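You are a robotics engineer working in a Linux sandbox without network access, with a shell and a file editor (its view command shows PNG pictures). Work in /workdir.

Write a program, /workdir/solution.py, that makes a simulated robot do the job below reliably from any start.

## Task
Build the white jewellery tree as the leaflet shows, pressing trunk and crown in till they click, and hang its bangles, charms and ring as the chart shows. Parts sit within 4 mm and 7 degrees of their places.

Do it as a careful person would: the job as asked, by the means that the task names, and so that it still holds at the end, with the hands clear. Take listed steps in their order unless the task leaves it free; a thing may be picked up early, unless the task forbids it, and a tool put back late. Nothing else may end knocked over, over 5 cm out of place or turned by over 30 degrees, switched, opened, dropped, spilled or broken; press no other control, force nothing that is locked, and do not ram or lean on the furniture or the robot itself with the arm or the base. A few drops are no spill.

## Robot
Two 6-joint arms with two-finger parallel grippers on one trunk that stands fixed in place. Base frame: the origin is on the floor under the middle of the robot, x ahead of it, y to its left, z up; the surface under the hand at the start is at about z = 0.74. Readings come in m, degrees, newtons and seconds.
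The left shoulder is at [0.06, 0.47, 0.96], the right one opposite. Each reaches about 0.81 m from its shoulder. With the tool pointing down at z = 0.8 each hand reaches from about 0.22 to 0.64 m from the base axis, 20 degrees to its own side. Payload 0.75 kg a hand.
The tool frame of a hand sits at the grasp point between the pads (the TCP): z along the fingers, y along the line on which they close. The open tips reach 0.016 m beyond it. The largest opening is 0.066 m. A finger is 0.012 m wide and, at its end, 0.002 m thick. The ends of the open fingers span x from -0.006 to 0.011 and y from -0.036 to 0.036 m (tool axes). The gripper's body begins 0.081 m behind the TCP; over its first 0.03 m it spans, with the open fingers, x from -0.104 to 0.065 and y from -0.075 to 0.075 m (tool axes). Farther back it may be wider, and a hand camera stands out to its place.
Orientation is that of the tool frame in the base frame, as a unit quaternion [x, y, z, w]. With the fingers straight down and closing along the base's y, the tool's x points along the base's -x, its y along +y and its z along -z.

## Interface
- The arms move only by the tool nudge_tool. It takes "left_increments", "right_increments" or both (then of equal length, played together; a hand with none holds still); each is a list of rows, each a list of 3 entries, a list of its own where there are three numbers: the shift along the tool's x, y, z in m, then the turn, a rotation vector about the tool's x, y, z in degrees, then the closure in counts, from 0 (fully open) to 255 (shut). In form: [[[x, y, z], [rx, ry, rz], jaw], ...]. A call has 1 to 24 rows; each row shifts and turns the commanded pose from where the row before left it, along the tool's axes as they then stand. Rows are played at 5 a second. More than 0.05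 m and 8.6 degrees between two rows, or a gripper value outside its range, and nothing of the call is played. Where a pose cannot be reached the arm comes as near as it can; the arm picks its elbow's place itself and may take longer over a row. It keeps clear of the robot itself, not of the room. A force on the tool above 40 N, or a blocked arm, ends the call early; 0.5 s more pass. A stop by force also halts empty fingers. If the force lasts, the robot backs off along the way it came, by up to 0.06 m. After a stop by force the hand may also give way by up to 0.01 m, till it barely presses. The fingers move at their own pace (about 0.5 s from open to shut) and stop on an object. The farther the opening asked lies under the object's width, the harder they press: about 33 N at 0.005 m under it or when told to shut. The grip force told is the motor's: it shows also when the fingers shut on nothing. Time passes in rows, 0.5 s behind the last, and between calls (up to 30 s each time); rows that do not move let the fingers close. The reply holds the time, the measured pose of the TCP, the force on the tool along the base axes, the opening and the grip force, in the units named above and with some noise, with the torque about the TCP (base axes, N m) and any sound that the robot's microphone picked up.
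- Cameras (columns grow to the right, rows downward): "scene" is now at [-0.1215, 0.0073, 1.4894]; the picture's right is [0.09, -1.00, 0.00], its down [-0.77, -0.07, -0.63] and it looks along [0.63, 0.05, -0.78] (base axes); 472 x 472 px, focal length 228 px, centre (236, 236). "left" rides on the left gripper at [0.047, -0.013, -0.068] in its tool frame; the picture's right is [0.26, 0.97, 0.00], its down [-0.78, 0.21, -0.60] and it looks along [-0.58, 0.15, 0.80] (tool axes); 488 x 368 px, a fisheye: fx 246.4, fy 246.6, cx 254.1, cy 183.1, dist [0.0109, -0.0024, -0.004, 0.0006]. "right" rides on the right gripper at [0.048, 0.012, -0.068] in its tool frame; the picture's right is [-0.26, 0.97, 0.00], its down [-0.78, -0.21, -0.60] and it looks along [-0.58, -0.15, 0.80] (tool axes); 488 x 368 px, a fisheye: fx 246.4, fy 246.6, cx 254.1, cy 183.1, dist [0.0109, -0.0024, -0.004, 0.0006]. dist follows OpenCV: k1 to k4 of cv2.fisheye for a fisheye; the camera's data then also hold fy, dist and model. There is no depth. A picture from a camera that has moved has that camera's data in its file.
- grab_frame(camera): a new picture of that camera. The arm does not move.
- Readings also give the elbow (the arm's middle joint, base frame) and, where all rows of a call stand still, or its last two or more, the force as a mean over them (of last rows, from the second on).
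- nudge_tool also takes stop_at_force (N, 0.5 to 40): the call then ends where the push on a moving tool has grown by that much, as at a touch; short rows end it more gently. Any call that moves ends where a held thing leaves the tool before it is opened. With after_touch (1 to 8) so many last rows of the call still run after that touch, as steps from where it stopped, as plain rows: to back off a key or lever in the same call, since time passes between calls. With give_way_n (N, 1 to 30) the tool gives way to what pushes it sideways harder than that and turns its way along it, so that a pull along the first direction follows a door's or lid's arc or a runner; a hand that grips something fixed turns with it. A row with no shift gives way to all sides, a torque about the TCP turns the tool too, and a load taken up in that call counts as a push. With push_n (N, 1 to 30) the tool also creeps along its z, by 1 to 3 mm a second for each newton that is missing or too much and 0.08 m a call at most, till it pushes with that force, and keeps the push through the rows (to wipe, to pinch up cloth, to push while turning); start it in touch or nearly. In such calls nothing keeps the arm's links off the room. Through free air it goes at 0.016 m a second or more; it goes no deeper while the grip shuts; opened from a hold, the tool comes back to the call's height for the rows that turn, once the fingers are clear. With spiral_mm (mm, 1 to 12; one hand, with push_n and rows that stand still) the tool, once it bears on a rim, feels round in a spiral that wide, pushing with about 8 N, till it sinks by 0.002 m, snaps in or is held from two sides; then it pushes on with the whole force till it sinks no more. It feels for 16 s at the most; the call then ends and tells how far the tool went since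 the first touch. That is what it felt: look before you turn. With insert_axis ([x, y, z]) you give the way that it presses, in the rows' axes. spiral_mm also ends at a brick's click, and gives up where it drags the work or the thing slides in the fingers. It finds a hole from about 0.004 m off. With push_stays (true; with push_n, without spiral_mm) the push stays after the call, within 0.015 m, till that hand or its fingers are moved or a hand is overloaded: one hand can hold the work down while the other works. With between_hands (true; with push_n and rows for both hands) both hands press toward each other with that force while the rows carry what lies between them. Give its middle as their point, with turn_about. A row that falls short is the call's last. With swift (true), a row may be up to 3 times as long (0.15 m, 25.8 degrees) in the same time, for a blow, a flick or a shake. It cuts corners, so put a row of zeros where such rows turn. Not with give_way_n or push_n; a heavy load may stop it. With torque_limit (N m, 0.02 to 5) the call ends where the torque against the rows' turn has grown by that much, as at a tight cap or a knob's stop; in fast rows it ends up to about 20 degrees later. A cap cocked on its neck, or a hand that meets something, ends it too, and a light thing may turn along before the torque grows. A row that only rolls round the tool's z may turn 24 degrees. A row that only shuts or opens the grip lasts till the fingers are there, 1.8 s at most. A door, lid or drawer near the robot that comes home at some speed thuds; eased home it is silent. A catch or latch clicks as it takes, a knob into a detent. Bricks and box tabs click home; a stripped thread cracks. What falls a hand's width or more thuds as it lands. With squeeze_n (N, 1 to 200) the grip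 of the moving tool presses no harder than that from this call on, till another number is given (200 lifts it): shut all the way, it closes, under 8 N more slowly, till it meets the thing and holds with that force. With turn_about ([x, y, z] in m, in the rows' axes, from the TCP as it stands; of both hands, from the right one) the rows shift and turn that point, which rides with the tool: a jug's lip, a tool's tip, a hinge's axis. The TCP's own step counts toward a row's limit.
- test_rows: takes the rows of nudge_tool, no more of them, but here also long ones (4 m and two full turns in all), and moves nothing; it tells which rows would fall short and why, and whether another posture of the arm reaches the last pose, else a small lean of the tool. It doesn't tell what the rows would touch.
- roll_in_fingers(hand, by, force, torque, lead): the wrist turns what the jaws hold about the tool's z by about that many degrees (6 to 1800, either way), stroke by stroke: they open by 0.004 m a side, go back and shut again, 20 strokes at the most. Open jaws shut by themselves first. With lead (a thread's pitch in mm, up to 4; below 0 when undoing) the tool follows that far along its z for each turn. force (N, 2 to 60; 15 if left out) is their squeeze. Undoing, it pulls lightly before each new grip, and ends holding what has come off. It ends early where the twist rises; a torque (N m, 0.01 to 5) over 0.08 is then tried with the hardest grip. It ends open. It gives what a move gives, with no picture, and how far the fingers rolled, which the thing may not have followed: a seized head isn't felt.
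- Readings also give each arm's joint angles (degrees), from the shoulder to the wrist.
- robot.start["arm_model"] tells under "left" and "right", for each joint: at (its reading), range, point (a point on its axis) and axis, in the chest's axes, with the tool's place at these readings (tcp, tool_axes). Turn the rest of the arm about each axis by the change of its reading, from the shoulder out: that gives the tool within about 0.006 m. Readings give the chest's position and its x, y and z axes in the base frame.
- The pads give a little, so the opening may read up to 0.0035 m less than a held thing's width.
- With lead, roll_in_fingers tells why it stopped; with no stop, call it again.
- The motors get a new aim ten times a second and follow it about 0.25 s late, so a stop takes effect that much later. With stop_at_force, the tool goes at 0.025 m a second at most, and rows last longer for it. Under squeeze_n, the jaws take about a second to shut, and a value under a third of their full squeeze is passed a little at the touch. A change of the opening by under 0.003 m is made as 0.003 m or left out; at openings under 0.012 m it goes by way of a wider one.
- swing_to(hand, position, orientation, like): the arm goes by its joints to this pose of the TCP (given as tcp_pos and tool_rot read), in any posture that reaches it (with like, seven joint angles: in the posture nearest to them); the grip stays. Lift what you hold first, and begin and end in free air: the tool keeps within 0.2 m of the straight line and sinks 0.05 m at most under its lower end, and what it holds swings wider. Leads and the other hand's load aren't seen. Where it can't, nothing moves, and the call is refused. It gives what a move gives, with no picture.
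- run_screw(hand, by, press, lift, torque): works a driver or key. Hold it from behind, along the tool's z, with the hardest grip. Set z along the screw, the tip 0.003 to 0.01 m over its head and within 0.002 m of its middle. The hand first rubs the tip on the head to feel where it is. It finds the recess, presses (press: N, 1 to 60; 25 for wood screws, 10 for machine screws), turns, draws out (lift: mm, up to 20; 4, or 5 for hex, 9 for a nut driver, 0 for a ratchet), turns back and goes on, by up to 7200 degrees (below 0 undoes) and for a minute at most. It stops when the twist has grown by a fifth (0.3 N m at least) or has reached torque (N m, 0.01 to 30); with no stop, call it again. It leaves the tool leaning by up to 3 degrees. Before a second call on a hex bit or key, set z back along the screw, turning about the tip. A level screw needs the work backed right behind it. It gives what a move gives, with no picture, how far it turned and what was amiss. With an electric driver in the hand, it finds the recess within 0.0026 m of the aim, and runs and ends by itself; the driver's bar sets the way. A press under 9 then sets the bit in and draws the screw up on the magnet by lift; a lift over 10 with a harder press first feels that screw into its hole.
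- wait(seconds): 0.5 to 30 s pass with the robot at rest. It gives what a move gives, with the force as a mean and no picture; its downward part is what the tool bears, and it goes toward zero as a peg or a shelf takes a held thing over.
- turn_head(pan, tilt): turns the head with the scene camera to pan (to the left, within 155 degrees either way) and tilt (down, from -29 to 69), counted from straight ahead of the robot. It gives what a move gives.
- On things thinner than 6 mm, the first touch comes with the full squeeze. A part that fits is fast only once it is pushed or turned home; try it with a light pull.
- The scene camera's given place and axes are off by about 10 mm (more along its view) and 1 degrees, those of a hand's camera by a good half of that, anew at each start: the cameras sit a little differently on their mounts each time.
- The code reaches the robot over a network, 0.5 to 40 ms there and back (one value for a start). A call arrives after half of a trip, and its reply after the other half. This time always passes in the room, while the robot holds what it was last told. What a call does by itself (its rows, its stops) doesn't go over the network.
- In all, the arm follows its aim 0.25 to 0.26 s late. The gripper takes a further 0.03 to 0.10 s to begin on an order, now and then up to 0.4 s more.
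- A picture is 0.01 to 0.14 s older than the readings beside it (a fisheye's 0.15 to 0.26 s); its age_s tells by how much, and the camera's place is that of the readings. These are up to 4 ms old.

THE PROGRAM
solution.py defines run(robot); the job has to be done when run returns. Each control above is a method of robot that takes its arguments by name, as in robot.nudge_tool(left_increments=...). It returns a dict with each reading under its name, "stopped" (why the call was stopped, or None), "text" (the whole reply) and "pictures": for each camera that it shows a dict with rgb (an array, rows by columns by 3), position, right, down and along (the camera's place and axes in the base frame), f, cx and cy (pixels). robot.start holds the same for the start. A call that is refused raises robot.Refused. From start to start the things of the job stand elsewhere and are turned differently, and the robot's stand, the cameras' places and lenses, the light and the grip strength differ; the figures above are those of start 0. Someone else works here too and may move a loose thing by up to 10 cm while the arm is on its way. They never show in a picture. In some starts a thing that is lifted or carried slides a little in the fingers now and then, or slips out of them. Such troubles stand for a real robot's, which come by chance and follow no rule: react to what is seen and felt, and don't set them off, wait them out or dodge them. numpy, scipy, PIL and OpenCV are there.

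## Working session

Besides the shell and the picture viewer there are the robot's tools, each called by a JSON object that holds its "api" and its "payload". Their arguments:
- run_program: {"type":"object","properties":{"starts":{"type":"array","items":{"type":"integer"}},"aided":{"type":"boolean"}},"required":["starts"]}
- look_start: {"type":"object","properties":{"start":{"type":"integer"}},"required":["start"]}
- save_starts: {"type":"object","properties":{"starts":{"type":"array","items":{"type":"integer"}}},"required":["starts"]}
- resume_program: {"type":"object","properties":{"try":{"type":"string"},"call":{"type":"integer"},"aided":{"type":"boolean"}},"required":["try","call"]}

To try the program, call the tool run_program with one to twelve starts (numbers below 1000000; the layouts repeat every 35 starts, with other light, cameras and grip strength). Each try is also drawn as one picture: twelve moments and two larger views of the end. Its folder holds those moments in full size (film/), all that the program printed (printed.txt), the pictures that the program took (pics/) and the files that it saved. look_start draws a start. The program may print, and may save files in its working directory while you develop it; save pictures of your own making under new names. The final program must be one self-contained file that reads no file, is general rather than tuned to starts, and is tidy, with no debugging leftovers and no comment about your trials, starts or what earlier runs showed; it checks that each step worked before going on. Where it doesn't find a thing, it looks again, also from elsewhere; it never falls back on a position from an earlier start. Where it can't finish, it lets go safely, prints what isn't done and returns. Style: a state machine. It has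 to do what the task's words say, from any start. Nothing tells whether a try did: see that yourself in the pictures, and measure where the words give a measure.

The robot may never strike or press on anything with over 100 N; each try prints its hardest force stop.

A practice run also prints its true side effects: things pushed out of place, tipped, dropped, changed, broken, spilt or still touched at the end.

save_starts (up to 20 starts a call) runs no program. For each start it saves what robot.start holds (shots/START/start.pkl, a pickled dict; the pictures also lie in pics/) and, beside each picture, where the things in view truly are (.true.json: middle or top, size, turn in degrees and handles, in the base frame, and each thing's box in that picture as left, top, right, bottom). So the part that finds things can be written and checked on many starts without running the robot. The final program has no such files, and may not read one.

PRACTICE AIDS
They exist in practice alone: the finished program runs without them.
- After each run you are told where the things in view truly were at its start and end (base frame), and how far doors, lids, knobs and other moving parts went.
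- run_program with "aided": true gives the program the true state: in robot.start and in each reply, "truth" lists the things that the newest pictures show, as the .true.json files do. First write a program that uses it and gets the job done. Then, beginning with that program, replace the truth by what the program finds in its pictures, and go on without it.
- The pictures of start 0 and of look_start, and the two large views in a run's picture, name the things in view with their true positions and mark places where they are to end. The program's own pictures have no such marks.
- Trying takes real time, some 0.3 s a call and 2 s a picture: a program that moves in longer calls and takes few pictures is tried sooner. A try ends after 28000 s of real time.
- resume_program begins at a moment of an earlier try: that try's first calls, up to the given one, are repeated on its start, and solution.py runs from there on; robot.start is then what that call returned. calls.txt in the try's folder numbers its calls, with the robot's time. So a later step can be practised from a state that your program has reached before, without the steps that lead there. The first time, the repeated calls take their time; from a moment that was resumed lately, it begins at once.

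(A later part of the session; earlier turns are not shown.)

```bash
cd /workdir && cat src/arm.py
```

```text
# ------------------------------------------------------------------ an arm

class Setback(Exception):
    """A step has not worked; the state machine decides how to go on."""


LEVERS = np.array([0.65, 0.65, 0.45, 0.15, 0.2, 0.08])
PARKED = rad([-15, -20, 95, 0, 80, 0])
FRICTION_LEAD = rad([[-0.2, 0.15], [-2.8, -0.4], [-0.9, 0.6]])
URGE, STRAIGHT_WRIST = rad([0.04, 0.15, 0.15]), rad(6)
STIFFNESS = np.array([250, 190, 420, 60, 60, 20])


class Arm:
    """Drives one arm, and learns from its camera where the tool truly is.

    The errors are those of the arm's stand (6), of its joint readings (6), of the tool
    in the present posture (6) and of the camera's mount (6), kept by a Kalman filter.
    """

    PLAY = slice(12, 18)
    SPREAD = np.r_[mm(15, 15, 3), rad([0.4, 0.4, 0.6]), rad([1, 1, 1, 2.5, 2, 2.5]),
                   mm(0.5, 0.5, 0.5), rad([0.15] * 3), mm(0.3, 0.5, 0.3), rad([0.2] * 3)]

    def __init__(self, robot, hand):
        self.robot, self.hand, self.gripper = robot, hand, Gripper(hand)
        self.errors, self.cov = np.zeros(24), np.diag(self.SPREAD ** 2)
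        self.mount, self.balance = MOUNT[hand], np.ones(3)
        self.tool, self.other, self.held, self.jaw, self.sounds = Node(np.eye(4)), None, None, 0, ""
        self.q = read_joints(hand, robot.start)
        self.aim, self.heading, self.leads = self.q.copy(), np.zeros(3), FRICTION_LEAD.copy()
        self.urge = np.zeros(3)
        self.read(robot.start)

    # What the readings mean

    def read(self, reply):
        q = read_joints(self.hand, reply)
        fade = np.ones(24)
        fade[self.PLAY] = 0.98 * math.exp(-norm(q - self.q) / 0.8)
        self.errors *= fade
        self.cov = self.cov * np.outer(fade, fade) + np.diag((1 - fade ** 2) * self.SPREAD ** 2)
        self.q, self.reply, self.opening = q, reply, reply[self.hand + "_opening"]
        self.tool.local = self.tool_at(q)

    def _stand(self, errors):
        return pose(SHOULDER[self.hand]) @ untwist(errors) @ pose(-SHOULDER[self.hand])

    def tool_at(self, q, errors=None):
        errors = self.errors if errors is None else errors
        return self._stand(errors) @ forward(self.hand, q + errors[6:12]) @ untwist(errors[self.PLAY])

    def camera(self, errors=None):
        errors = self.errors if errors is None else errors
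        return self.tool_at(self.q, errors) @ untwist(errors[18:]) @ self.mount

    def camera_slopes(self):
        back = inv(self.camera())
        return np.array([twist(back @ self.camera(self.errors + step)) / 1e-5 for step in 1e-5 * np.eye(24)]).T

    def camera_node(self):
        node, slopes = Node(self.camera()), self.camera_slopes()
        node.cov = slopes @ self.cov @ slopes.T
        return node

    def learn(self, seen):
        """Take in the camera pose that a picture has shown, fitted with camera_node as its prior."""
        for _ in range(2):
            slopes = self.camera_slopes()
            expected = slopes @ self.cov @ slopes.T
            gain = self.cov @ slopes.T @ np.linalg.inv(expected)
            self.errors += gain @ twist(inv(self.camera()) @ seen.T)
        values, vectors = np.linalg.eigh(self.cov - gain @ (expected - seen.cov) @ gain.T)
        self.cov = vectors * np.maximum(values, 1e-9) @ vectors.T
        self.tool.local = self.tool_at(self.q)

    def solve(self, T):
        """Joint readings of both postures for true tool poses, and their room to the limits."""
        q, room = postures(self.hand, inv(self._stand(self.errors)) @ T @ inv(untwist(self.errors[self.PLAY])))
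        return q - self.errors[6:12], room

    def follow(self, poses, like=None):
        """The joint path through tool poses, keeping the present posture or a given one."""
        path = [self.q if like is None else like]
        for choices in self.solve(np.array(poses))[0]:
            choices = path[-1] + (choices - path[-1] + np.pi) % (2 * np.pi) - np.pi
            path.append(choices[norm(choices - path[-1], axis=1).argmin()])
        return path[1:]

    def links(self, q):
        """Beads that fill the forearm and the wrist."""
        elbow, wrist, _, T = chain(self.hand, q + self.errors[6:12])
        centres = np.stack([elbow + s * (wrist - elbow) for s in np.linspace(0, 1, 8)]
                           + [wrist + 0.035 * T[..., :3, 2]], -2)
        return np.concatenate([apply(self._stand(self.errors), centres), np.full(centres.shape[:-1] + (1,), 0.055)], -1)

    def beads(self):
        hand = self.gripper.beads(self.opening)
        return np.vstack([np.c_[apply(self.tool.T, hand[:, :3]), hand[:, 3] + 0.002], self.links(self.q)])

    # Moving

    def call(self, control, **arguments):
        try:
            reply = control(**arguments)
        except self.robot.Refused as refusal:
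            raise Setback(f"a move of the {self.hand} arm was refused: {refusal}") from None
        self.read(reply)
        self.other.read(reply)
        self.sounds += str(reply.get("heard") or "")
        return reply

    def nudge(self, rows, **options):
        return self.call(self.robot.nudge_tool, **{self.hand + "_increments": rows}, **options)

    def still(self, count):
        return [[[0, 0, 0], [0, 0, 0], self.jaw]] * count

    def swing(self, aim):
        T, self.aim = forward(self.hand, aim), np.array(aim)
        return self.call(self.robot.swing_to, hand=self.hand, position=T[:3, 3].tolist(),
                         orientation=Rotation.from_matrix(T[:3, :3]).as_quat().tolist(),
                         like=np.insert(deg(aim), 2, 0).tolist())

    def ease(self):
        """Command the pose at which the arm stays where it is without pressing."""
        self.heading = np.zeros(3)
        self.swing(self.q + np.r_[self.leads.mean(1), 0, 0, 0])

    def rest(self, rows=1):
        """Take the lead off the joints, so that the arm neither presses nor creeps."""
        self.heading = np.zeros(3)
        self.play([np.r_[self.q[:3] + self.leads.mean(1), self.q[3:]]], rows)

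    def play(self, aims, rest=0):
        """Command joint aims in turn: by rows, but by swings where the wrist passes through straight."""
        rows, skipped = [], 0
        for k, aim in enumerate(aims):
            if abs(aim[4]) < STRAIGHT_WRIST and skipped < 3 and k < len(aims) - 1:
                skipped += 1
            elif skipped or aim[4] * self.aim[4] < 0:
                self._send(rows)
                self._check(self.swing(aim))
                rows, skipped = [], 0
            else:
                distance, angle = gap(forward(self.hand, self.aim), forward(self.hand, aim))
                poses = forward(self.hand, np.linspace(self.aim, aim, 2 + int(max(distance / 0.046, angle / 8))))
                steps = [twist(inv(A) @ B) for A, B in itertools.pairwise(poses)]
                rows += [[step[:3].tolist(), deg(step[3:]).tolist(), self.jaw] for step in steps]
                self.aim = np.array(aim)
        self._send(rows + self.still(rest))
        distance, angle = gap(forward(self.hand, self.aim), forward(self.hand, self.q))
        if distance > 0.1 or angle > 12 or abs(self.aim[3] - self.q[3]) > rad(90):
            self.ease()
            raise Setback(f"the {self.hand} arm has not followed its path")

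    def _send(self, rows):
        for first in range(0, len(rows), 24):
            self._check(self.nudge(rows[first:first + 24]))

    def _check(self, reply):
        if reply["stopped"] or "out of reach" in reply["text"]:
            self.ease()
            raise Setback(reply["stopped"] or f"the {self.hand} arm has fallen short")

    def travel(self, path, pace=0.035, stay=False):
        """Go through joint waypoints, leading each big joint by what its friction takes.

        An arm that is to stay gives up that lead at the end, for it would creep on.
        """
        aims, lead, turned = [], np.r_[(self.aim - self.q)[:3], 0, 0, 0], self.q[:3].copy()
        for a, b in itertools.pairwise([self.q] + list(path)):
            distance, angle = np.sum([gap(*pair) for pair in itertools.pairwise(self.tool_at(np.linspace(a, b, 5)))], 0)
            count = 1 + int(max(distance / pace, angle / 7.5, deg(np.abs(b - a).max()) / 12))
            for q in np.linspace(a, b, count + 1)[1:]:
                for j in range(3):
                    if abs(q[j] - turned[j]) > rad(0.1):
                        self.heading[j], turned[j] = np.sign(q[j] - turned[j]), q[j]
                        lead[j] = self.leads[j, int(self.heading[j] > 0)]
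                aims.append(q + lead)
        self.urge = np.zeros(3)
        if stay:
            self.play(aims + [aims[-1], q + np.r_[self.leads.mean(1), 0, 0, 0]], rest=2)
            dev.note("stay", self.hand, deg(q), deg(self.q - q), self.heading, deg(lead[:3]))
            self.heading[:] = 0
        else:
            self.play(aims, rest=1)
            dev.note("travel", self.hand, deg(q), deg(self.q - q), self.heading, deg(lead[:3]))
            self._note_leads(np.abs(self.heading), 0.5)

    def _note_leads(self, driven, share):
        for j in np.flatnonzero(driven):
            k = int(self.heading[j] > 0)
            seen = np.clip((self.aim - self.q)[j] - FRICTION_LEAD[j, k], -rad(1.5), rad(1.5)) + FRICTION_LEAD[j, k]
            self.leads[j, k] += share * (seen - self.leads[j, k])

    def _miss(self, target, point):
        T = self.tool.T
        return np.r_[apply(target, point) - apply(T, point), 0.035 * rotvec(target[:3, :3] @ T[:3, :3].T)]

    def correct(self, target, point):
        """One small step that brings a point of the tool's frame to where a target pose puts it.

        The shoulder and elbow are rough when they turn back, so the wrist stands in where it can.
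        """
        miss, J = self._miss(target, point), jacobian(self.hand, self.q + self.errors[6:12])
        J = np.vstack([J[:3] + cross(J[3:].T, self.tool.T[:3, :3] @ point).T, 0.035 * J[3:]])
        options = []
        for shoulder, elbow in itertools.product((0, 1), repeat=2):
            A = J * [1, shoulder, elbow, 1, 1, 1]
            step = np.linalg.solve(A.T @ A + 5e-5 * np.eye(6), A.T @ miss)
            reversals = np.sum((np.sign(step[1:3]) != self.heading[1:]) * [shoulder, elbow])
            options.append((norm(A @ step - miss) + 5e-4 * reversals + 1e-4 * (shoulder + elbow), step))
        step = min(options, key=lambda option: option[0])[1]
        before, lead, driven = self.q, (self.aim - self.q) * [1, 1, 1, 0.6, 0.6, 0.6], np.abs(step[:3]) > rad(0.02)
        for j in np.flatnonzero(driven):
            usual = self.leads[j, int(step[j] > 0)]
            if np.sign(step[j]) != self.heading[j]:
                self.heading[j], self.urge[j] = np.sign(step[j]), 0
                lead[j] += 0.8 * (usual - lead[j])
            else:
                lead[j] = usual + self.heading[j] * self.urge[j] * URGE[j]
        self.play([self.q + step + lead], rest=1)
        stuck = driven & ((self.q - before)[:3] * self.heading < 0.25 * np.abs(step[:3]))
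        self.urge = stuck * np.minimum(self.urge + 1, 8)
        self._note_leads(driven & ~stuck, 0.6)
        dev.note("settle", self.hand, miss * 1e3, "step", deg(step[:3]), "got", deg(self.q - before)[:3], "lead", deg(self.aim - self.q), self.urge)

    def settle(self, target, within=0.001, point=None, tries=5):
        """Correct until a point that rides with the tool is where the target pose puts it."""
        point = np.zeros(3) if point is None else apply(inv(self.tool.T), point)
        for _ in range(tries):
            if norm(self._miss(target, point).reshape(2, 3), axis=1).max() < within:
                break
            self.correct(target, point)

    def glide(self, target, within=None, point=None, pace=0.012):
        """Move the tool in a straight line; with a tolerance, settle there."""
        start = self.tool.T
        count = 1 + int(gap(start, target)[0] / pace)
        self.travel(self.follow([blend(start, target, (k + 1) / count) for k in range(count)]), 1.2 * pace)
        if within:
            self.settle(target, within, point)

    def push(self, target, force):
        """Aim at a tool pose, with each joint wound up by its share of a force."""
        q = self.follow([target])[0]
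        lead = jacobian(self.hand, q)[:3].T @ force / STIFFNESS
        self.heading = np.sign(q - self.q)[:3]
        share = ramp((q - self.q)[:3], -rad(0.3), rad(0.3))
        share[1] = self.heading[1] = 1
        lead[:3] += self.leads[:, 0] + share * (self.leads[:, 1] - self.leads[:, 0])
        self.play([q + lead], rest=1)

    def set_jaws(self, opening, rest=3, **options):
        self.jaw = int(np.clip(round(255 * (1 - opening / FULL_OPENING)), 0, 255))
        if rest:
            self.nudge(self.still(rest), **options)


# --------------------------------------------------------------- free space

class Space:
    """What one arm has to keep clear of: beads, boxes and the table."""

    FAR = 0.03

    def __init__(self, arm, beads, boxes, load=None):
        self.arm, self.beads, self.boxes = arm, beads, boxes
        self.load = np.zeros((0, 4)) if load is None else load
        groups = [beads[beads[:, 3] < 0.005], beads[(beads[:, 3] >= 0.005) & (beads[:, 3] < 0.02)],
                  beads[beads[:, 3] >= 0.02]]
        self.trees = [(cKDTree(group[:, :3]), np.r_[group[:, 3], 0]) for group in groups if len(group)]

    def _from_boxes(self, points):
        distance = points[..., 2] - TABLE
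        for back, half, top in self.boxes:
            low = points[..., 2] < top + 0.09
            out = np.abs(apply(back, points[low])) - half
            distance[low] = np.minimum(distance[low], np.maximum(np.maximum(out[:, 0], out[:, 1]), out[:, 2]))
        return distance

    def around(self, points, radii):
        """The least room around each set of beads."""
        distance = self._from_boxes(points)
        for tree, sizes in self.trees:
            nearest, index = tree.query(points, distance_upper_bound=np.max(radii) + sizes.max() + self.FAR)
            distance = np.minimum(distance, nearest - sizes[index])
        return (distance - radii).min(-1)

    def hand_room(self, tools, opening):
        """The room around the gripper at each of some tool poses."""
        room, hand = [], self.arm.gripper.beads(opening)
        for T in np.array_split(tools, 1 + len(tools) // 200):
            least = (self._from_boxes(apply_each(T, hand[:, :3])) - hand[:, 3]).min(1)
            local = np.float32(self.beads[:, :3]) @ np.float32(T[:, :3, :3]) - np.float32(T[:, None, :3, 3] @ T[:, :3, :3])
            out = np.abs(local - np.float32([-0.023, 0, -0.075])) - np.float32([0.093, 0.078, 0.094])
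            i, k = np.nonzero(np.maximum(np.maximum(out[..., 0], out[..., 1]), out[..., 2]) < self.beads[:, 3] + self.FAR)
            np.minimum.at(least, i, self.arm.gripper.distance(local[i, k], opening) - self.beads[k, 3])
            room.append(least)
        return np.minimum(np.concatenate(room), self.FAR)

    def room(self, q, opening=None):
        """The room around the arm, the gripper and its load in each of some postures."""
        tools, links = self.arm.tool_at(q), self.arm.links(q)
        room = np.minimum(self.hand_room(tools, self.arm.opening if opening is None else opening),
                          self.around(links[..., :3], links[..., 3]))
        if len(self.load):
            room = np.minimum(room, self.around(apply_each(tools, self.load[:, :3]), self.load[:, 3]))
        return room

    def blocks(self, eye, points):
        """Which points cannot be seen from the eye."""
        rays, spare = points - eye, 0.014
        along = np.clip((self.beads[:, :3] - eye) @ unit(rays).T, 0, norm(rays, axis=1) - spare)
        miss = norm(eye + along[..., None] * unit(rays) - self.beads[:, None, :3], axis=2)
        steps = eye + np.linspace(0.1, 0.95, 18)[:, None, None] * rays
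        return (miss < self.beads[:, 3:] + 0.003).any(0) | (self._from_boxes(steps) < 0).any(0)

    def route(self, goal):
        """Joint waypoints to a goal through a lazily checked road map; None where there is no way."""
        ends = np.array([self.arm.q, goal])
        end_room = self.room(ends)
        for margin, count in ((0.025, 0), (0.025, 70), (0.02, 200), (0.01, 300)):
            def free(q):
                near_ends = end_room - 0.002 + 0.2 * norm((q[:, None] - ends) * LEVERS, axis=2)
                return self.room(q) > np.minimum(margin, near_ends.min(1))

            between = ends[0] + np.clip(random.uniform(-0.6, 1.6, (count, 1)), 0, 1) * (ends[1] - ends[0])
            detours = rad(random.normal([-8, -22, 8, 0, 0, 0], [16, 16, 22, 15, 25, 20], (count, 6)))
            stops = np.clip(between + random.uniform(0.1, 1.3, (count, 1)) * detours, JOINT_LOW, JOINT_HIGH)
            stops = np.vstack([ends, stops[free(stops)]]) if count else ends
            lengths = norm((stops[:, None] - stops) * LEVERS, axis=2) + 0.03
            checked = set()
            for _ in range(1 + count):
                before, way = dijkstra(lengths, indices=0, return_predecessors=True)[1], [1]
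                if before[1] < 0:
                    break
                while way[0]:
                    way.insert(0, before[way[0]])
                for a, b in set(itertools.pairwise(way)) - checked:
                    if free(np.linspace(stops[a], stops[b], 3 + int(lengths[a, b] / 0.015))[1:-1]).all():
                        checked.add((a, b))
                    else:
                        lengths[a, b] = lengths[b, a] = 0
                if checked.issuperset(itertools.pairwise(way)):
                    return list(stops[way[1:]])
        return None
```

```bash
cd /workdir && cat src/scene.py src/plan.py
```

```text
# ---------------------------------------------------------------- the scene

SIGHT = unit([-0.26, 0, 0.96])


def posture_cost(q, room):
    """Dislike of joint limits and of a straight wrist; endless beyond the limits."""
    cost = 2 * ramp(room, rad(12), 0) + 2 * ramp(np.abs(q[..., 4]), rad(20), rad(5))
    return np.where((room > 0) & (np.abs(q[..., 4]) > 1.5 * STRAIGHT_WRIST), cost, np.inf)


class Scene:
    """Both arms, and all that they have seen of the table."""

    def __init__(self, robot):
        self.robot = robot
        self.arms = [Arm(robot, hand) for hand in HANDS]
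        self.arms[0].other, self.arms[1].other = self.arms[::-1]
        self.tray = Node(pose([0.45, 0, TABLE]), tray_shape())
        self.foot = Node(pose(mm(*FOOT_PLACE)), foot_shape(), self.tray).doubt([1, 1, 0.05], [0.02, 0.02, 0.5])
        self.stand = Node(np.eye(4), Shape())
        self.stand.shape.box(-125, 0, 300, 800, 0, 835)
        self.stand.shape.box(-200, 0, 200, 250, 0, 1700)
        self.parts, self.signs, self.clutter = kit(self.foot), [], np.zeros((0, 4))
        self.views = []

    def bodies(self):
        return [self.tray, self.foot] + self.signs + [part for part in self.parts if part.found]

    def space(self, arm, without=None, alone=False):
        """The room that an arm has; `alone` leaves out the other arm, which can be moved away."""
        other = arm.other
        left_out = (without, arm.held, other.held if alone else None)
        beads = [body.beads for body in self.bodies() if body not in left_out] + [self.clutter]
        boxes = [(inv(body.T @ pose(box[:3])), box[3:], apply(body.T, box[:3])[2] + box[5])
                 for body in self.bodies() + [self.stand] if not len(body.shape.beads) for box in body.shape.boxes]
        load = None
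        if arm.held and arm.held is not without:
            load = np.c_[apply(arm.held.local, arm.held.shape.beads[:, :3]), arm.held.shape.beads[:, 3]]
        return Space(arm, np.vstack(beads + ([] if alone else [other.beads()])), boxes, load)

    def move(self, arm, goal):
        """Bring an arm to a posture through free air, sending the other away if it is in the way."""
        space, other = self.space(arm), arm.other
        crowded = space.room(goal[None]) < min(0.02, self.space(arm, alone=True).room(goal[None])[0] - 0.001)
        path = None if crowded and not other.held else space.route(goal)
        if path is None and not other.held and norm(other.q - PARKED) > 0.2:
            other.travel(self.space(other).route(PARKED) or [other.q], stay=True)
            path = self.space(arm).route(goal)
        if path is None:
            raise Setback(f"the {arm.hand} arm has no free way")
        arm.travel(path, stay=True)

    # Looking

    def picture(self, camera, node=None, balance=(1, 1, 1)):
        view = View(self.robot.grab_frame(camera=camera)["pictures"][camera], node, balance)
        for arm in self.arms:
            for corners in arm.gripper.pieces(arm.opening)[:5 if arm.hand == camera else None]:
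                view.cover(apply(arm.tool.T, corners))
            if arm.hand != camera:
                links, cube = arm.links(arm.q)[:, :3], 0.04 * grid(*[(-1, 1)] * 3)
                for a, b in ((SHOULDER[arm.hand], links[0]), (links[0], links[-2]), links[-2:]):
                    view.cover(np.vstack([a + cube, b + cube]))
        return view

    def look(self, arm):
        """Take a picture with a hand, and learn from the fixed things in it where the hand is."""
        view = self.picture(arm.hand, arm.camera_node(), arm.balance)
        stem = [self.foot] + [part for part in self.parts if part.placed and part.clicks]
        for part in stem[1:]:
            part.loosen(0.05, 0.1, part.T)
        if locate([(view, mark) for mark in [self.tray] + stem], [view.node] + stem, self.bodies(), 0.35, 25):
            arm.learn(view.node)
        view.node, view.arm = arm.camera_node(), arm
        self.views = self.views[-39:] + [view]
        return view

    def vantage(self, arm, points, distance, dislike):
        """A posture in free air from which the hand's camera sees some points, or None."""
        count, target, space = 3000, points.mean(0), self.space(arm)
        tools = np.tile(np.eye(4), (count, 1, 1))
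        tools[:, :3, :3] = Rotation.random(count, random).as_matrix()
        sights, stretch = tools[:, :3, :3] @ SIGHT, random.uniform(0, 1, count) ** 2
        eyes = target - sights * distance * (1 + stretch[:, None])
        tools[:, :3, 3] = eyes - tools[:, :3, :3] @ arm.mount[:3, 3]
        q, room = arm.solve(tools)
        cost = posture_cost(q, room) + 2 * norm((q - arm.q) * LEVERS, axis=2) + (dislike(sights) + 3 * stretch)[:, None]
        q, cost = q[np.arange(count), cost.argmin(1)], cost.min(1)
        best = np.argsort(cost)[:min(120, np.isfinite(cost).sum())]
        best = best[space.room(q[best]) > 0.022][:25] if len(best) else best
        for k in best:
            cost[k] += 10 * np.mean(space.blocks(eyes[k], points))
        return q[best[cost[best].argmin()]] if len(best) else None

    def look_at(self, arm, points, distance, dislike):
        goal = self.vantage(arm, np.atleast_2d(points), distance, dislike)
        if goal is None:
            return None
        self.move(arm, goal)
        return self.look(arm)

    def watch(self, part, *arms, beside=()):
        """Fit a part, and others beside it, to new pictures; says whether they bear it out."""
        views, parent = [self.look(arm) for arm in arms], part.parent
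        for view in views:
            if view.arm.held is part:
                part.attach(view.node)
        bodies = [part, *beside]
        seen = locate(list(itertools.product(views, bodies)), bodies + [view.node for view in views],
                      self.bodies(), 0.3, 8)
        for view in views if seen else ():
            view.arm.learn(view.node)
        part.attach(parent)
        return seen


def locate(pairs, free, occluders, least_share, least_weight):
    """Fit nodes, searching within the doubt of the first; they stay as they were if it fails."""
    node, saved = free[0], [each.local for each in free]
    outlines = [o for o in (Outline(view, body, occluders) for view, body in pairs) if len(o.uv)]
    if not outlines:
        return False
    slopes = np.vstack([o.slopes(node) for o in outlines])
    blur = np.sqrt(np.mean(dot(slopes @ node.cov, slopes)))
    starts = [np.zeros(6)]
    if blur > 3:
        steps = 1.3 * random.multivariate_normal(np.zeros(6), node.cov, 3000)
        starts += list(steps[np.argsort(-search(outlines, node, steps, 4))[:4]])
    results = []
    for start in starts:
        for each, local in zip(free, saved):
            each.local = local
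        outlines, cov = fit(pairs, free, occluders, (12, 8, 4, 2.5) if blur > 2 else (6, 3), start)
        results.append((agreement(outlines, node if node.shape else None), cov, [each.local for each in free]))
        dev.tried = (dev.tried if len(results) > 1 else []) + [(results[-1][0], outlines)]
        if results[-1][0][0] > 0.7:
            break
    (share, weight), cov, poses = max(results, key=lambda result: result[0])
    seen = share > least_share and weight > least_weight
    dev.note("locate", getattr(node, "name", "camera"), "blur %.1f share %.2f w %.0f fill %.2f" % (blur, share, weight, filling(max(dev.tried, key=lambda t: t[0])[1], node if node.shape else None)), seen, twist(inv(saved[0]) @ poses[0]) * U, np.sqrt(np.diag(cov))[:6] * U)
    dev.show(list(dict.fromkeys(v for v, _ in pairs)), max(dev.tried, key=lambda t: t[0])[1], getattr(node, "name", "camera"))
    for k, each in enumerate(free):
        each.local = poses[k] if seen else saved[k]
        if seen:
            each.cov = cov[6 * k:6 * k + 6, 6 * k:6 * k + 6]
    return seen


def white_samples(view, foot):
    """Colours of the white foot's top, scaled to their mean."""
    points = apply(foot.T, grid(mm(-45, -25, 15, 30), np.linspace(-0.08, 0.08, 10), [0]))
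    uv = view.project(points)
    colours = np.float32(view.raw[view.cells(uv[view.shows(uv, 1.0)])])
    colours = colours[(colours.min(1) > 70) & (colours.max(1) < 252)]
    return colours.mean(1, keepdims=True) / colours


def find_tray(scene, view):
    """Place the tray by a picture of the scene camera; says whether it was seen."""
    tray, marks, results = scene.tray, [scene.tray, scene.foot], []
    tray.local = middle = pose([0.45, 0, TABLE])
    outlines = [Outline(view, mark, marks) for mark in marks]
    steps = grid(np.arange(-0.2, 0.25, 0.006), np.arange(-0.25, 0.25, 0.006), [0], [0], [0], rad([-2, 0, 2]))
    scores = search(outlines, tray, steps, 2)
    for _ in range(5):
        step = steps[scores.argmax()]
        scores[norm(steps[:, :2] - step[:2], axis=1) < 0.012] = 0
        tray.local = middle @ untwist(step)
        outlines, _ = fit([(view, mark) for mark in marks], [tray.doubt(15, 1.5)], marks, (4, 3, 2))
        results.append((agreement(outlines)[0], tray.local))
    share, seen = max(results, key=lambda result: result[0])
    heading = deg(math.atan2(seen[1, 0], seen[0, 0]))
    tray.local = yawed(np.r_[seen[:2, 3], TABLE], heading if abs(heading) > 4 else 0)
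    view.node.local = tray.local @ inv(seen) @ view.node.T
    return share > 0.3


def find_mount(scene, arm):
    """Find where a hand's camera sits from how it sees the fingers; says whether it did."""
    camera, pairs = Node(MOUNT[arm.hand]).doubt(8, 0.7), []
    for opening in (0.03, 0.047, FULL_OPENING):
        arm.set_jaws(opening, rest=4)
        view = View(scene.robot.grab_frame(camera=arm.hand)["pictures"][arm.hand], camera)
        pairs += [(view, Node(pose(EY * (side * arm.opening / 2 + 0.0002)), finger_shape(side))) for side in (1, -1)]
    shifts = np.arange(-0.021, 0.0211, 0.0015)
    steps, results = grid(shifts, shifts, shifts, [0], [0], [0]), []
    scores = search([Outline(view, finger, []) for view, finger in pairs[2:]], camera, steps, 6)
    for _ in range(3):
        step, camera.local = steps[scores.argmax()], MOUNT[arm.hand]
        scores[norm(steps - step, axis=1) < 0.004] = 0
        results.append((agreement(fit(pairs, [camera], [], (16, 8, 4, 2.5, 2.5), step)[0])[0], camera.local))
    share, arm.mount = max(results, key=lambda result: result[0])
    return share > 0.5


# ---------------------------------------------------------- choosing grasps

JAW_SLACK, STANDOFF, HANDOVER_COST = 0.012, 0.05, 7.0


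def room_cost(room, least):
    return np.where(room > least, 2.5 * ramp(room, least + 0.005, least) + 0.7 * ramp(room, 0.02, 0), np.inf)


def by_width(measure, poses, widths):
    """Apply a measure of room to poses in groups of the same jaw opening."""
    room = np.zeros(len(poses))
    for width in np.unique(widths):
        room[widths == width] = measure(poses[widths == width], width)
    return room


class Planner:
    """Finds the cheapest chain of grasps that takes one part from where it is to its place."""

    ALOFT = pose([0, 0, 2.0])

    def __init__(self, scene, part, shunned=()):
        self.scene, self.part = scene, part
        grasps = part.grasps(part.T[2, :3])
        own = Space(scene.arms[0], part.shape.beads + [0, 0, 2.0, 0], [])
        grasps = grasps[by_width(own.hand_room, self.ALOFT @ grasps["T"], grasps["width"]) > -0.0015]
        room = np.min([by_width(own.hand_room, backed(self.ALOFT @ grasps["T"], back), grasps["width"] + JAW_SLACK)
                       for back in (0, 0.025)], 0)
        grasps["cost"] += 2 * ramp(room, 0.0055, 0.0025)
        for T in shunned:
            grasps["cost"] += 4 * ramp(norm(grasps["T"][:, :3, 2] - T[:3, 2], axis=1), 0.5, 0.1)
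        self.grasps = grasps[room > 0.0025]
        self.place_costs = {}

    def rate(self, arm, grasps, forms, dislikes, shifts, least):
        """Costs of holding the part in the best of some equivalent poses and shifting it from there.

        Gives, for each grasp, the cost, the part's pose and the joints at the first shift,
        where the hand also has to come or go along its fingers.
        """
        tools = (forms[:, None] @ grasps["T"]).reshape(-1, 4, 4)
        widths = np.tile(grasps["width"], len(forms)) + JAW_SLACK
        keys = np.c_[tools[:, :3].reshape(-1, 12), widths] @ np.sqrt(np.arange(2.5, 15))
        _, first, spread = np.unique(keys.round(7), return_index=True, return_inverse=True)
        tools, widths = tools[first], widths[first]
        stops = [shifted(tools, shift) for shift in shifts]
        stops += [backed(stops[0], back) for back in (STANDOFF / 2, STANDOFF)]
        q, room = arm.solve(np.array(stops))
        cost = (posture_cost(q, room).max(0) + 0.3 * norm((q[0] - arm.q) * LEVERS, axis=2)
                + np.where(np.abs(q - q[0]).max((0, 3)) < rad(45), 0, np.inf))
        q, cost = q[:, np.arange(len(tools)), cost.argmin(1)], cost.min(1)
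        space, room = self.scene.space(arm, self.part, alone=True), np.where(np.isfinite(cost), 1.0, -1.0)
        for joints in q:
            alive = np.flatnonzero(room > least)
            room[alive] = np.minimum(room[alive], by_width(space.room, joints[alive], widths[alive]))
        cost = (cost + room_cost(room, least))[spread].reshape(len(forms), -1) + np.c_[dislikes]
        form = cost.argmin(0)
        return cost.min(0), forms[form], q[0][spread].reshape(len(forms), -1, 6)[form, np.arange(len(grasps))]

    def picking(self, arm):
        lift = self.part.way_out()
        cost, _, q = self.rate(arm, self.grasps, self.part.T[None], [0], [0 * lift, lift], 0.0008)
        return cost, q

    def placing(self, arm, grasps):
        part = self.part
        turns, dislikes = part.endings()
        cost, form, q = self.rate(arm, grasps, part.goal @ turns, dislikes, part.way[::-1] @ part.support.T[:3, :3].T, 0.003)
        pinch = apply_each(grasps["T"], mm(3, 0, 9)[None])[:, 0]
        lever = norm(pinch[:, :2], axis=1) / 0.015 + pinch[:, 2] / 0.1
        camera_above = (form @ grasps["T"])[:, 2, 0]
        return cost + bool(part.peg) * (lever + 0.5 + 0.5 * camera_above), form, q

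    def place_cost(self, arm):
        if arm not in self.place_costs:
            self.place_costs[arm] = self.placing(arm, self.grasps)[0] + self.grasps["cost"]
        return self.place_costs[arm]

    def beside(self, giver, grasp, cost, most=250):
        """Costs of the other hand's grasps, with the room that the giver's grasp leaves them."""
        beads = np.vstack([giver.gripper.beads(grasp["width"] + slack) for slack in (0, JAW_SLACK)])
        space = Space(giver.other, np.c_[apply(self.ALOFT @ grasp["T"], beads[:, :3]), beads[:, 3]], [])
        best, total = np.argsort(cost)[:min(most, np.isfinite(cost).sum())], np.full(len(cost), np.inf)
        room = by_width(space.hand_room, self.ALOFT @ self.grasps["T"][best], self.grasps["width"][best] + JAW_SLACK)
        total[best] = cost[best] + room_cost(room, 0.008)
        return total

    def meeting(self, giver, given, taken):
        """The cost of a place in the air where both hands can hold the part, and their joints there."""
        count, arms = 4000, (giver, giver.other)
        poses = np.tile(np.eye(4), (count, 1, 1))
        poses[:, :3, :3] = Rotation.random(count, random).as_matrix()
        poses[:, :3, 3] = random.uniform([0.28, -0.2, 0.86], [0.46, 0.2, 1.08], (count, 3))
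        cost, joints = 6 * (poses[:, 2, 3] - 0.86), []
        for arm, grasp in zip(arms, (given, taken)):
            q, room = arm.solve(np.array([backed(poses @ grasp["T"], back) for back in (0, STANDOFF)]))
            each = (posture_cost(q, room).max(0) + 0.5 * norm((q[0] - arm.q) * LEVERS, axis=2)
                    + np.where(np.abs(q[1] - q[0]).max(2) < rad(40), 0, np.inf))
            joints.append(q[:, np.arange(count), each.argmin(1)])
            cost += each.min(1)
        best = np.argsort(cost)[:min(150, np.isfinite(cost).sum())]
        for arm, q in zip(arms, joints):
            space = self.scene.space(arm, self.part, alone=True)
            for stop in q:
                best = best[space.room(stop[best], 0.04) > 0.02] if len(best) else best
        beads = self.part.shape.beads
        best = best[space.around(apply_each(poses[best], beads[:, :3]), beads[:, 3]) > 0.02] if len(best) else best
        return (cost[best[0]], joints[0][0, best[0]], joints[1][0, best[0]]) if len(best) else (np.inf, None, None)

    def passing(self, giver, grasp, depth):
        """The cost of going on by so many handovers, the other hand's grasp and both arms' joints."""
        taker = giver.other
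        if depth == 1:
            cost = self.beside(giver, grasp, self.place_cost(taker))
        else:
            cost = self.grasps["cost"] + random.uniform(0, 1, len(self.grasps))
            cost, onward = self.beside(giver, grasp, cost, 800), np.full(len(cost), np.inf)
            last = self.place_cost(giver)
            for k in varied(self.grasps, last, 6):
                onward = np.minimum(onward, self.beside(giver, self.grasps[k], cost, 150) + last[k])
            cost = onward
        for k in varied(self.grasps, cost, 3):
            extra, *joints = self.meeting(giver, grasp, self.grasps[k])
            if np.isfinite(extra):
                return cost[k] + extra + depth * HANDOVER_COST, self.grasps[k], joints
        return np.inf, None, None

    def first_grasp(self):
        """The arm, grasp and joints with which to pick the part up, or None."""
        picks = {arm: self.picking(arm) for arm in self.scene.arms}
        least, choice = np.inf, None
        for depth, arm in itertools.product(range(3), picks):
            cost, q = picks[arm]
            cost = cost + (self.grasps["cost"] if depth or not np.isfinite(cost).any() else self.place_cost(arm))
            for k in varied(self.grasps, cost, (1, 14, 6)[depth]):
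                if cost[k] + depth * (HANDOVER_COST + 3) < least:
                    total = cost[k] + (self.passing(arm, self.grasps[k], depth)[0] if depth else 0)
                    if total < least:
                        least, choice = total, (arm, self.grasps[k], q[k])
        self.cost = least
        return choice


def varied(grasps, cost, count):
    """Indices of the cheapest grasps that differ well from one another."""
    cost, chosen = cost.copy(), []
    marks = np.c_[grasps["T"][:, :3, 2], (grasps["T"][:, :3, 3] + 0.008 * grasps["T"][:, :3, 2]) / 0.02]
    while len(chosen) < count and np.isfinite(cost).any():
        chosen.append(cost.argmin())
        cost += 4 * ramp(norm(marks - marks[chosen[-1]], axis=1), 1.2, 0.3)
        cost[chosen[-1]] = np.inf
    return chosen
```

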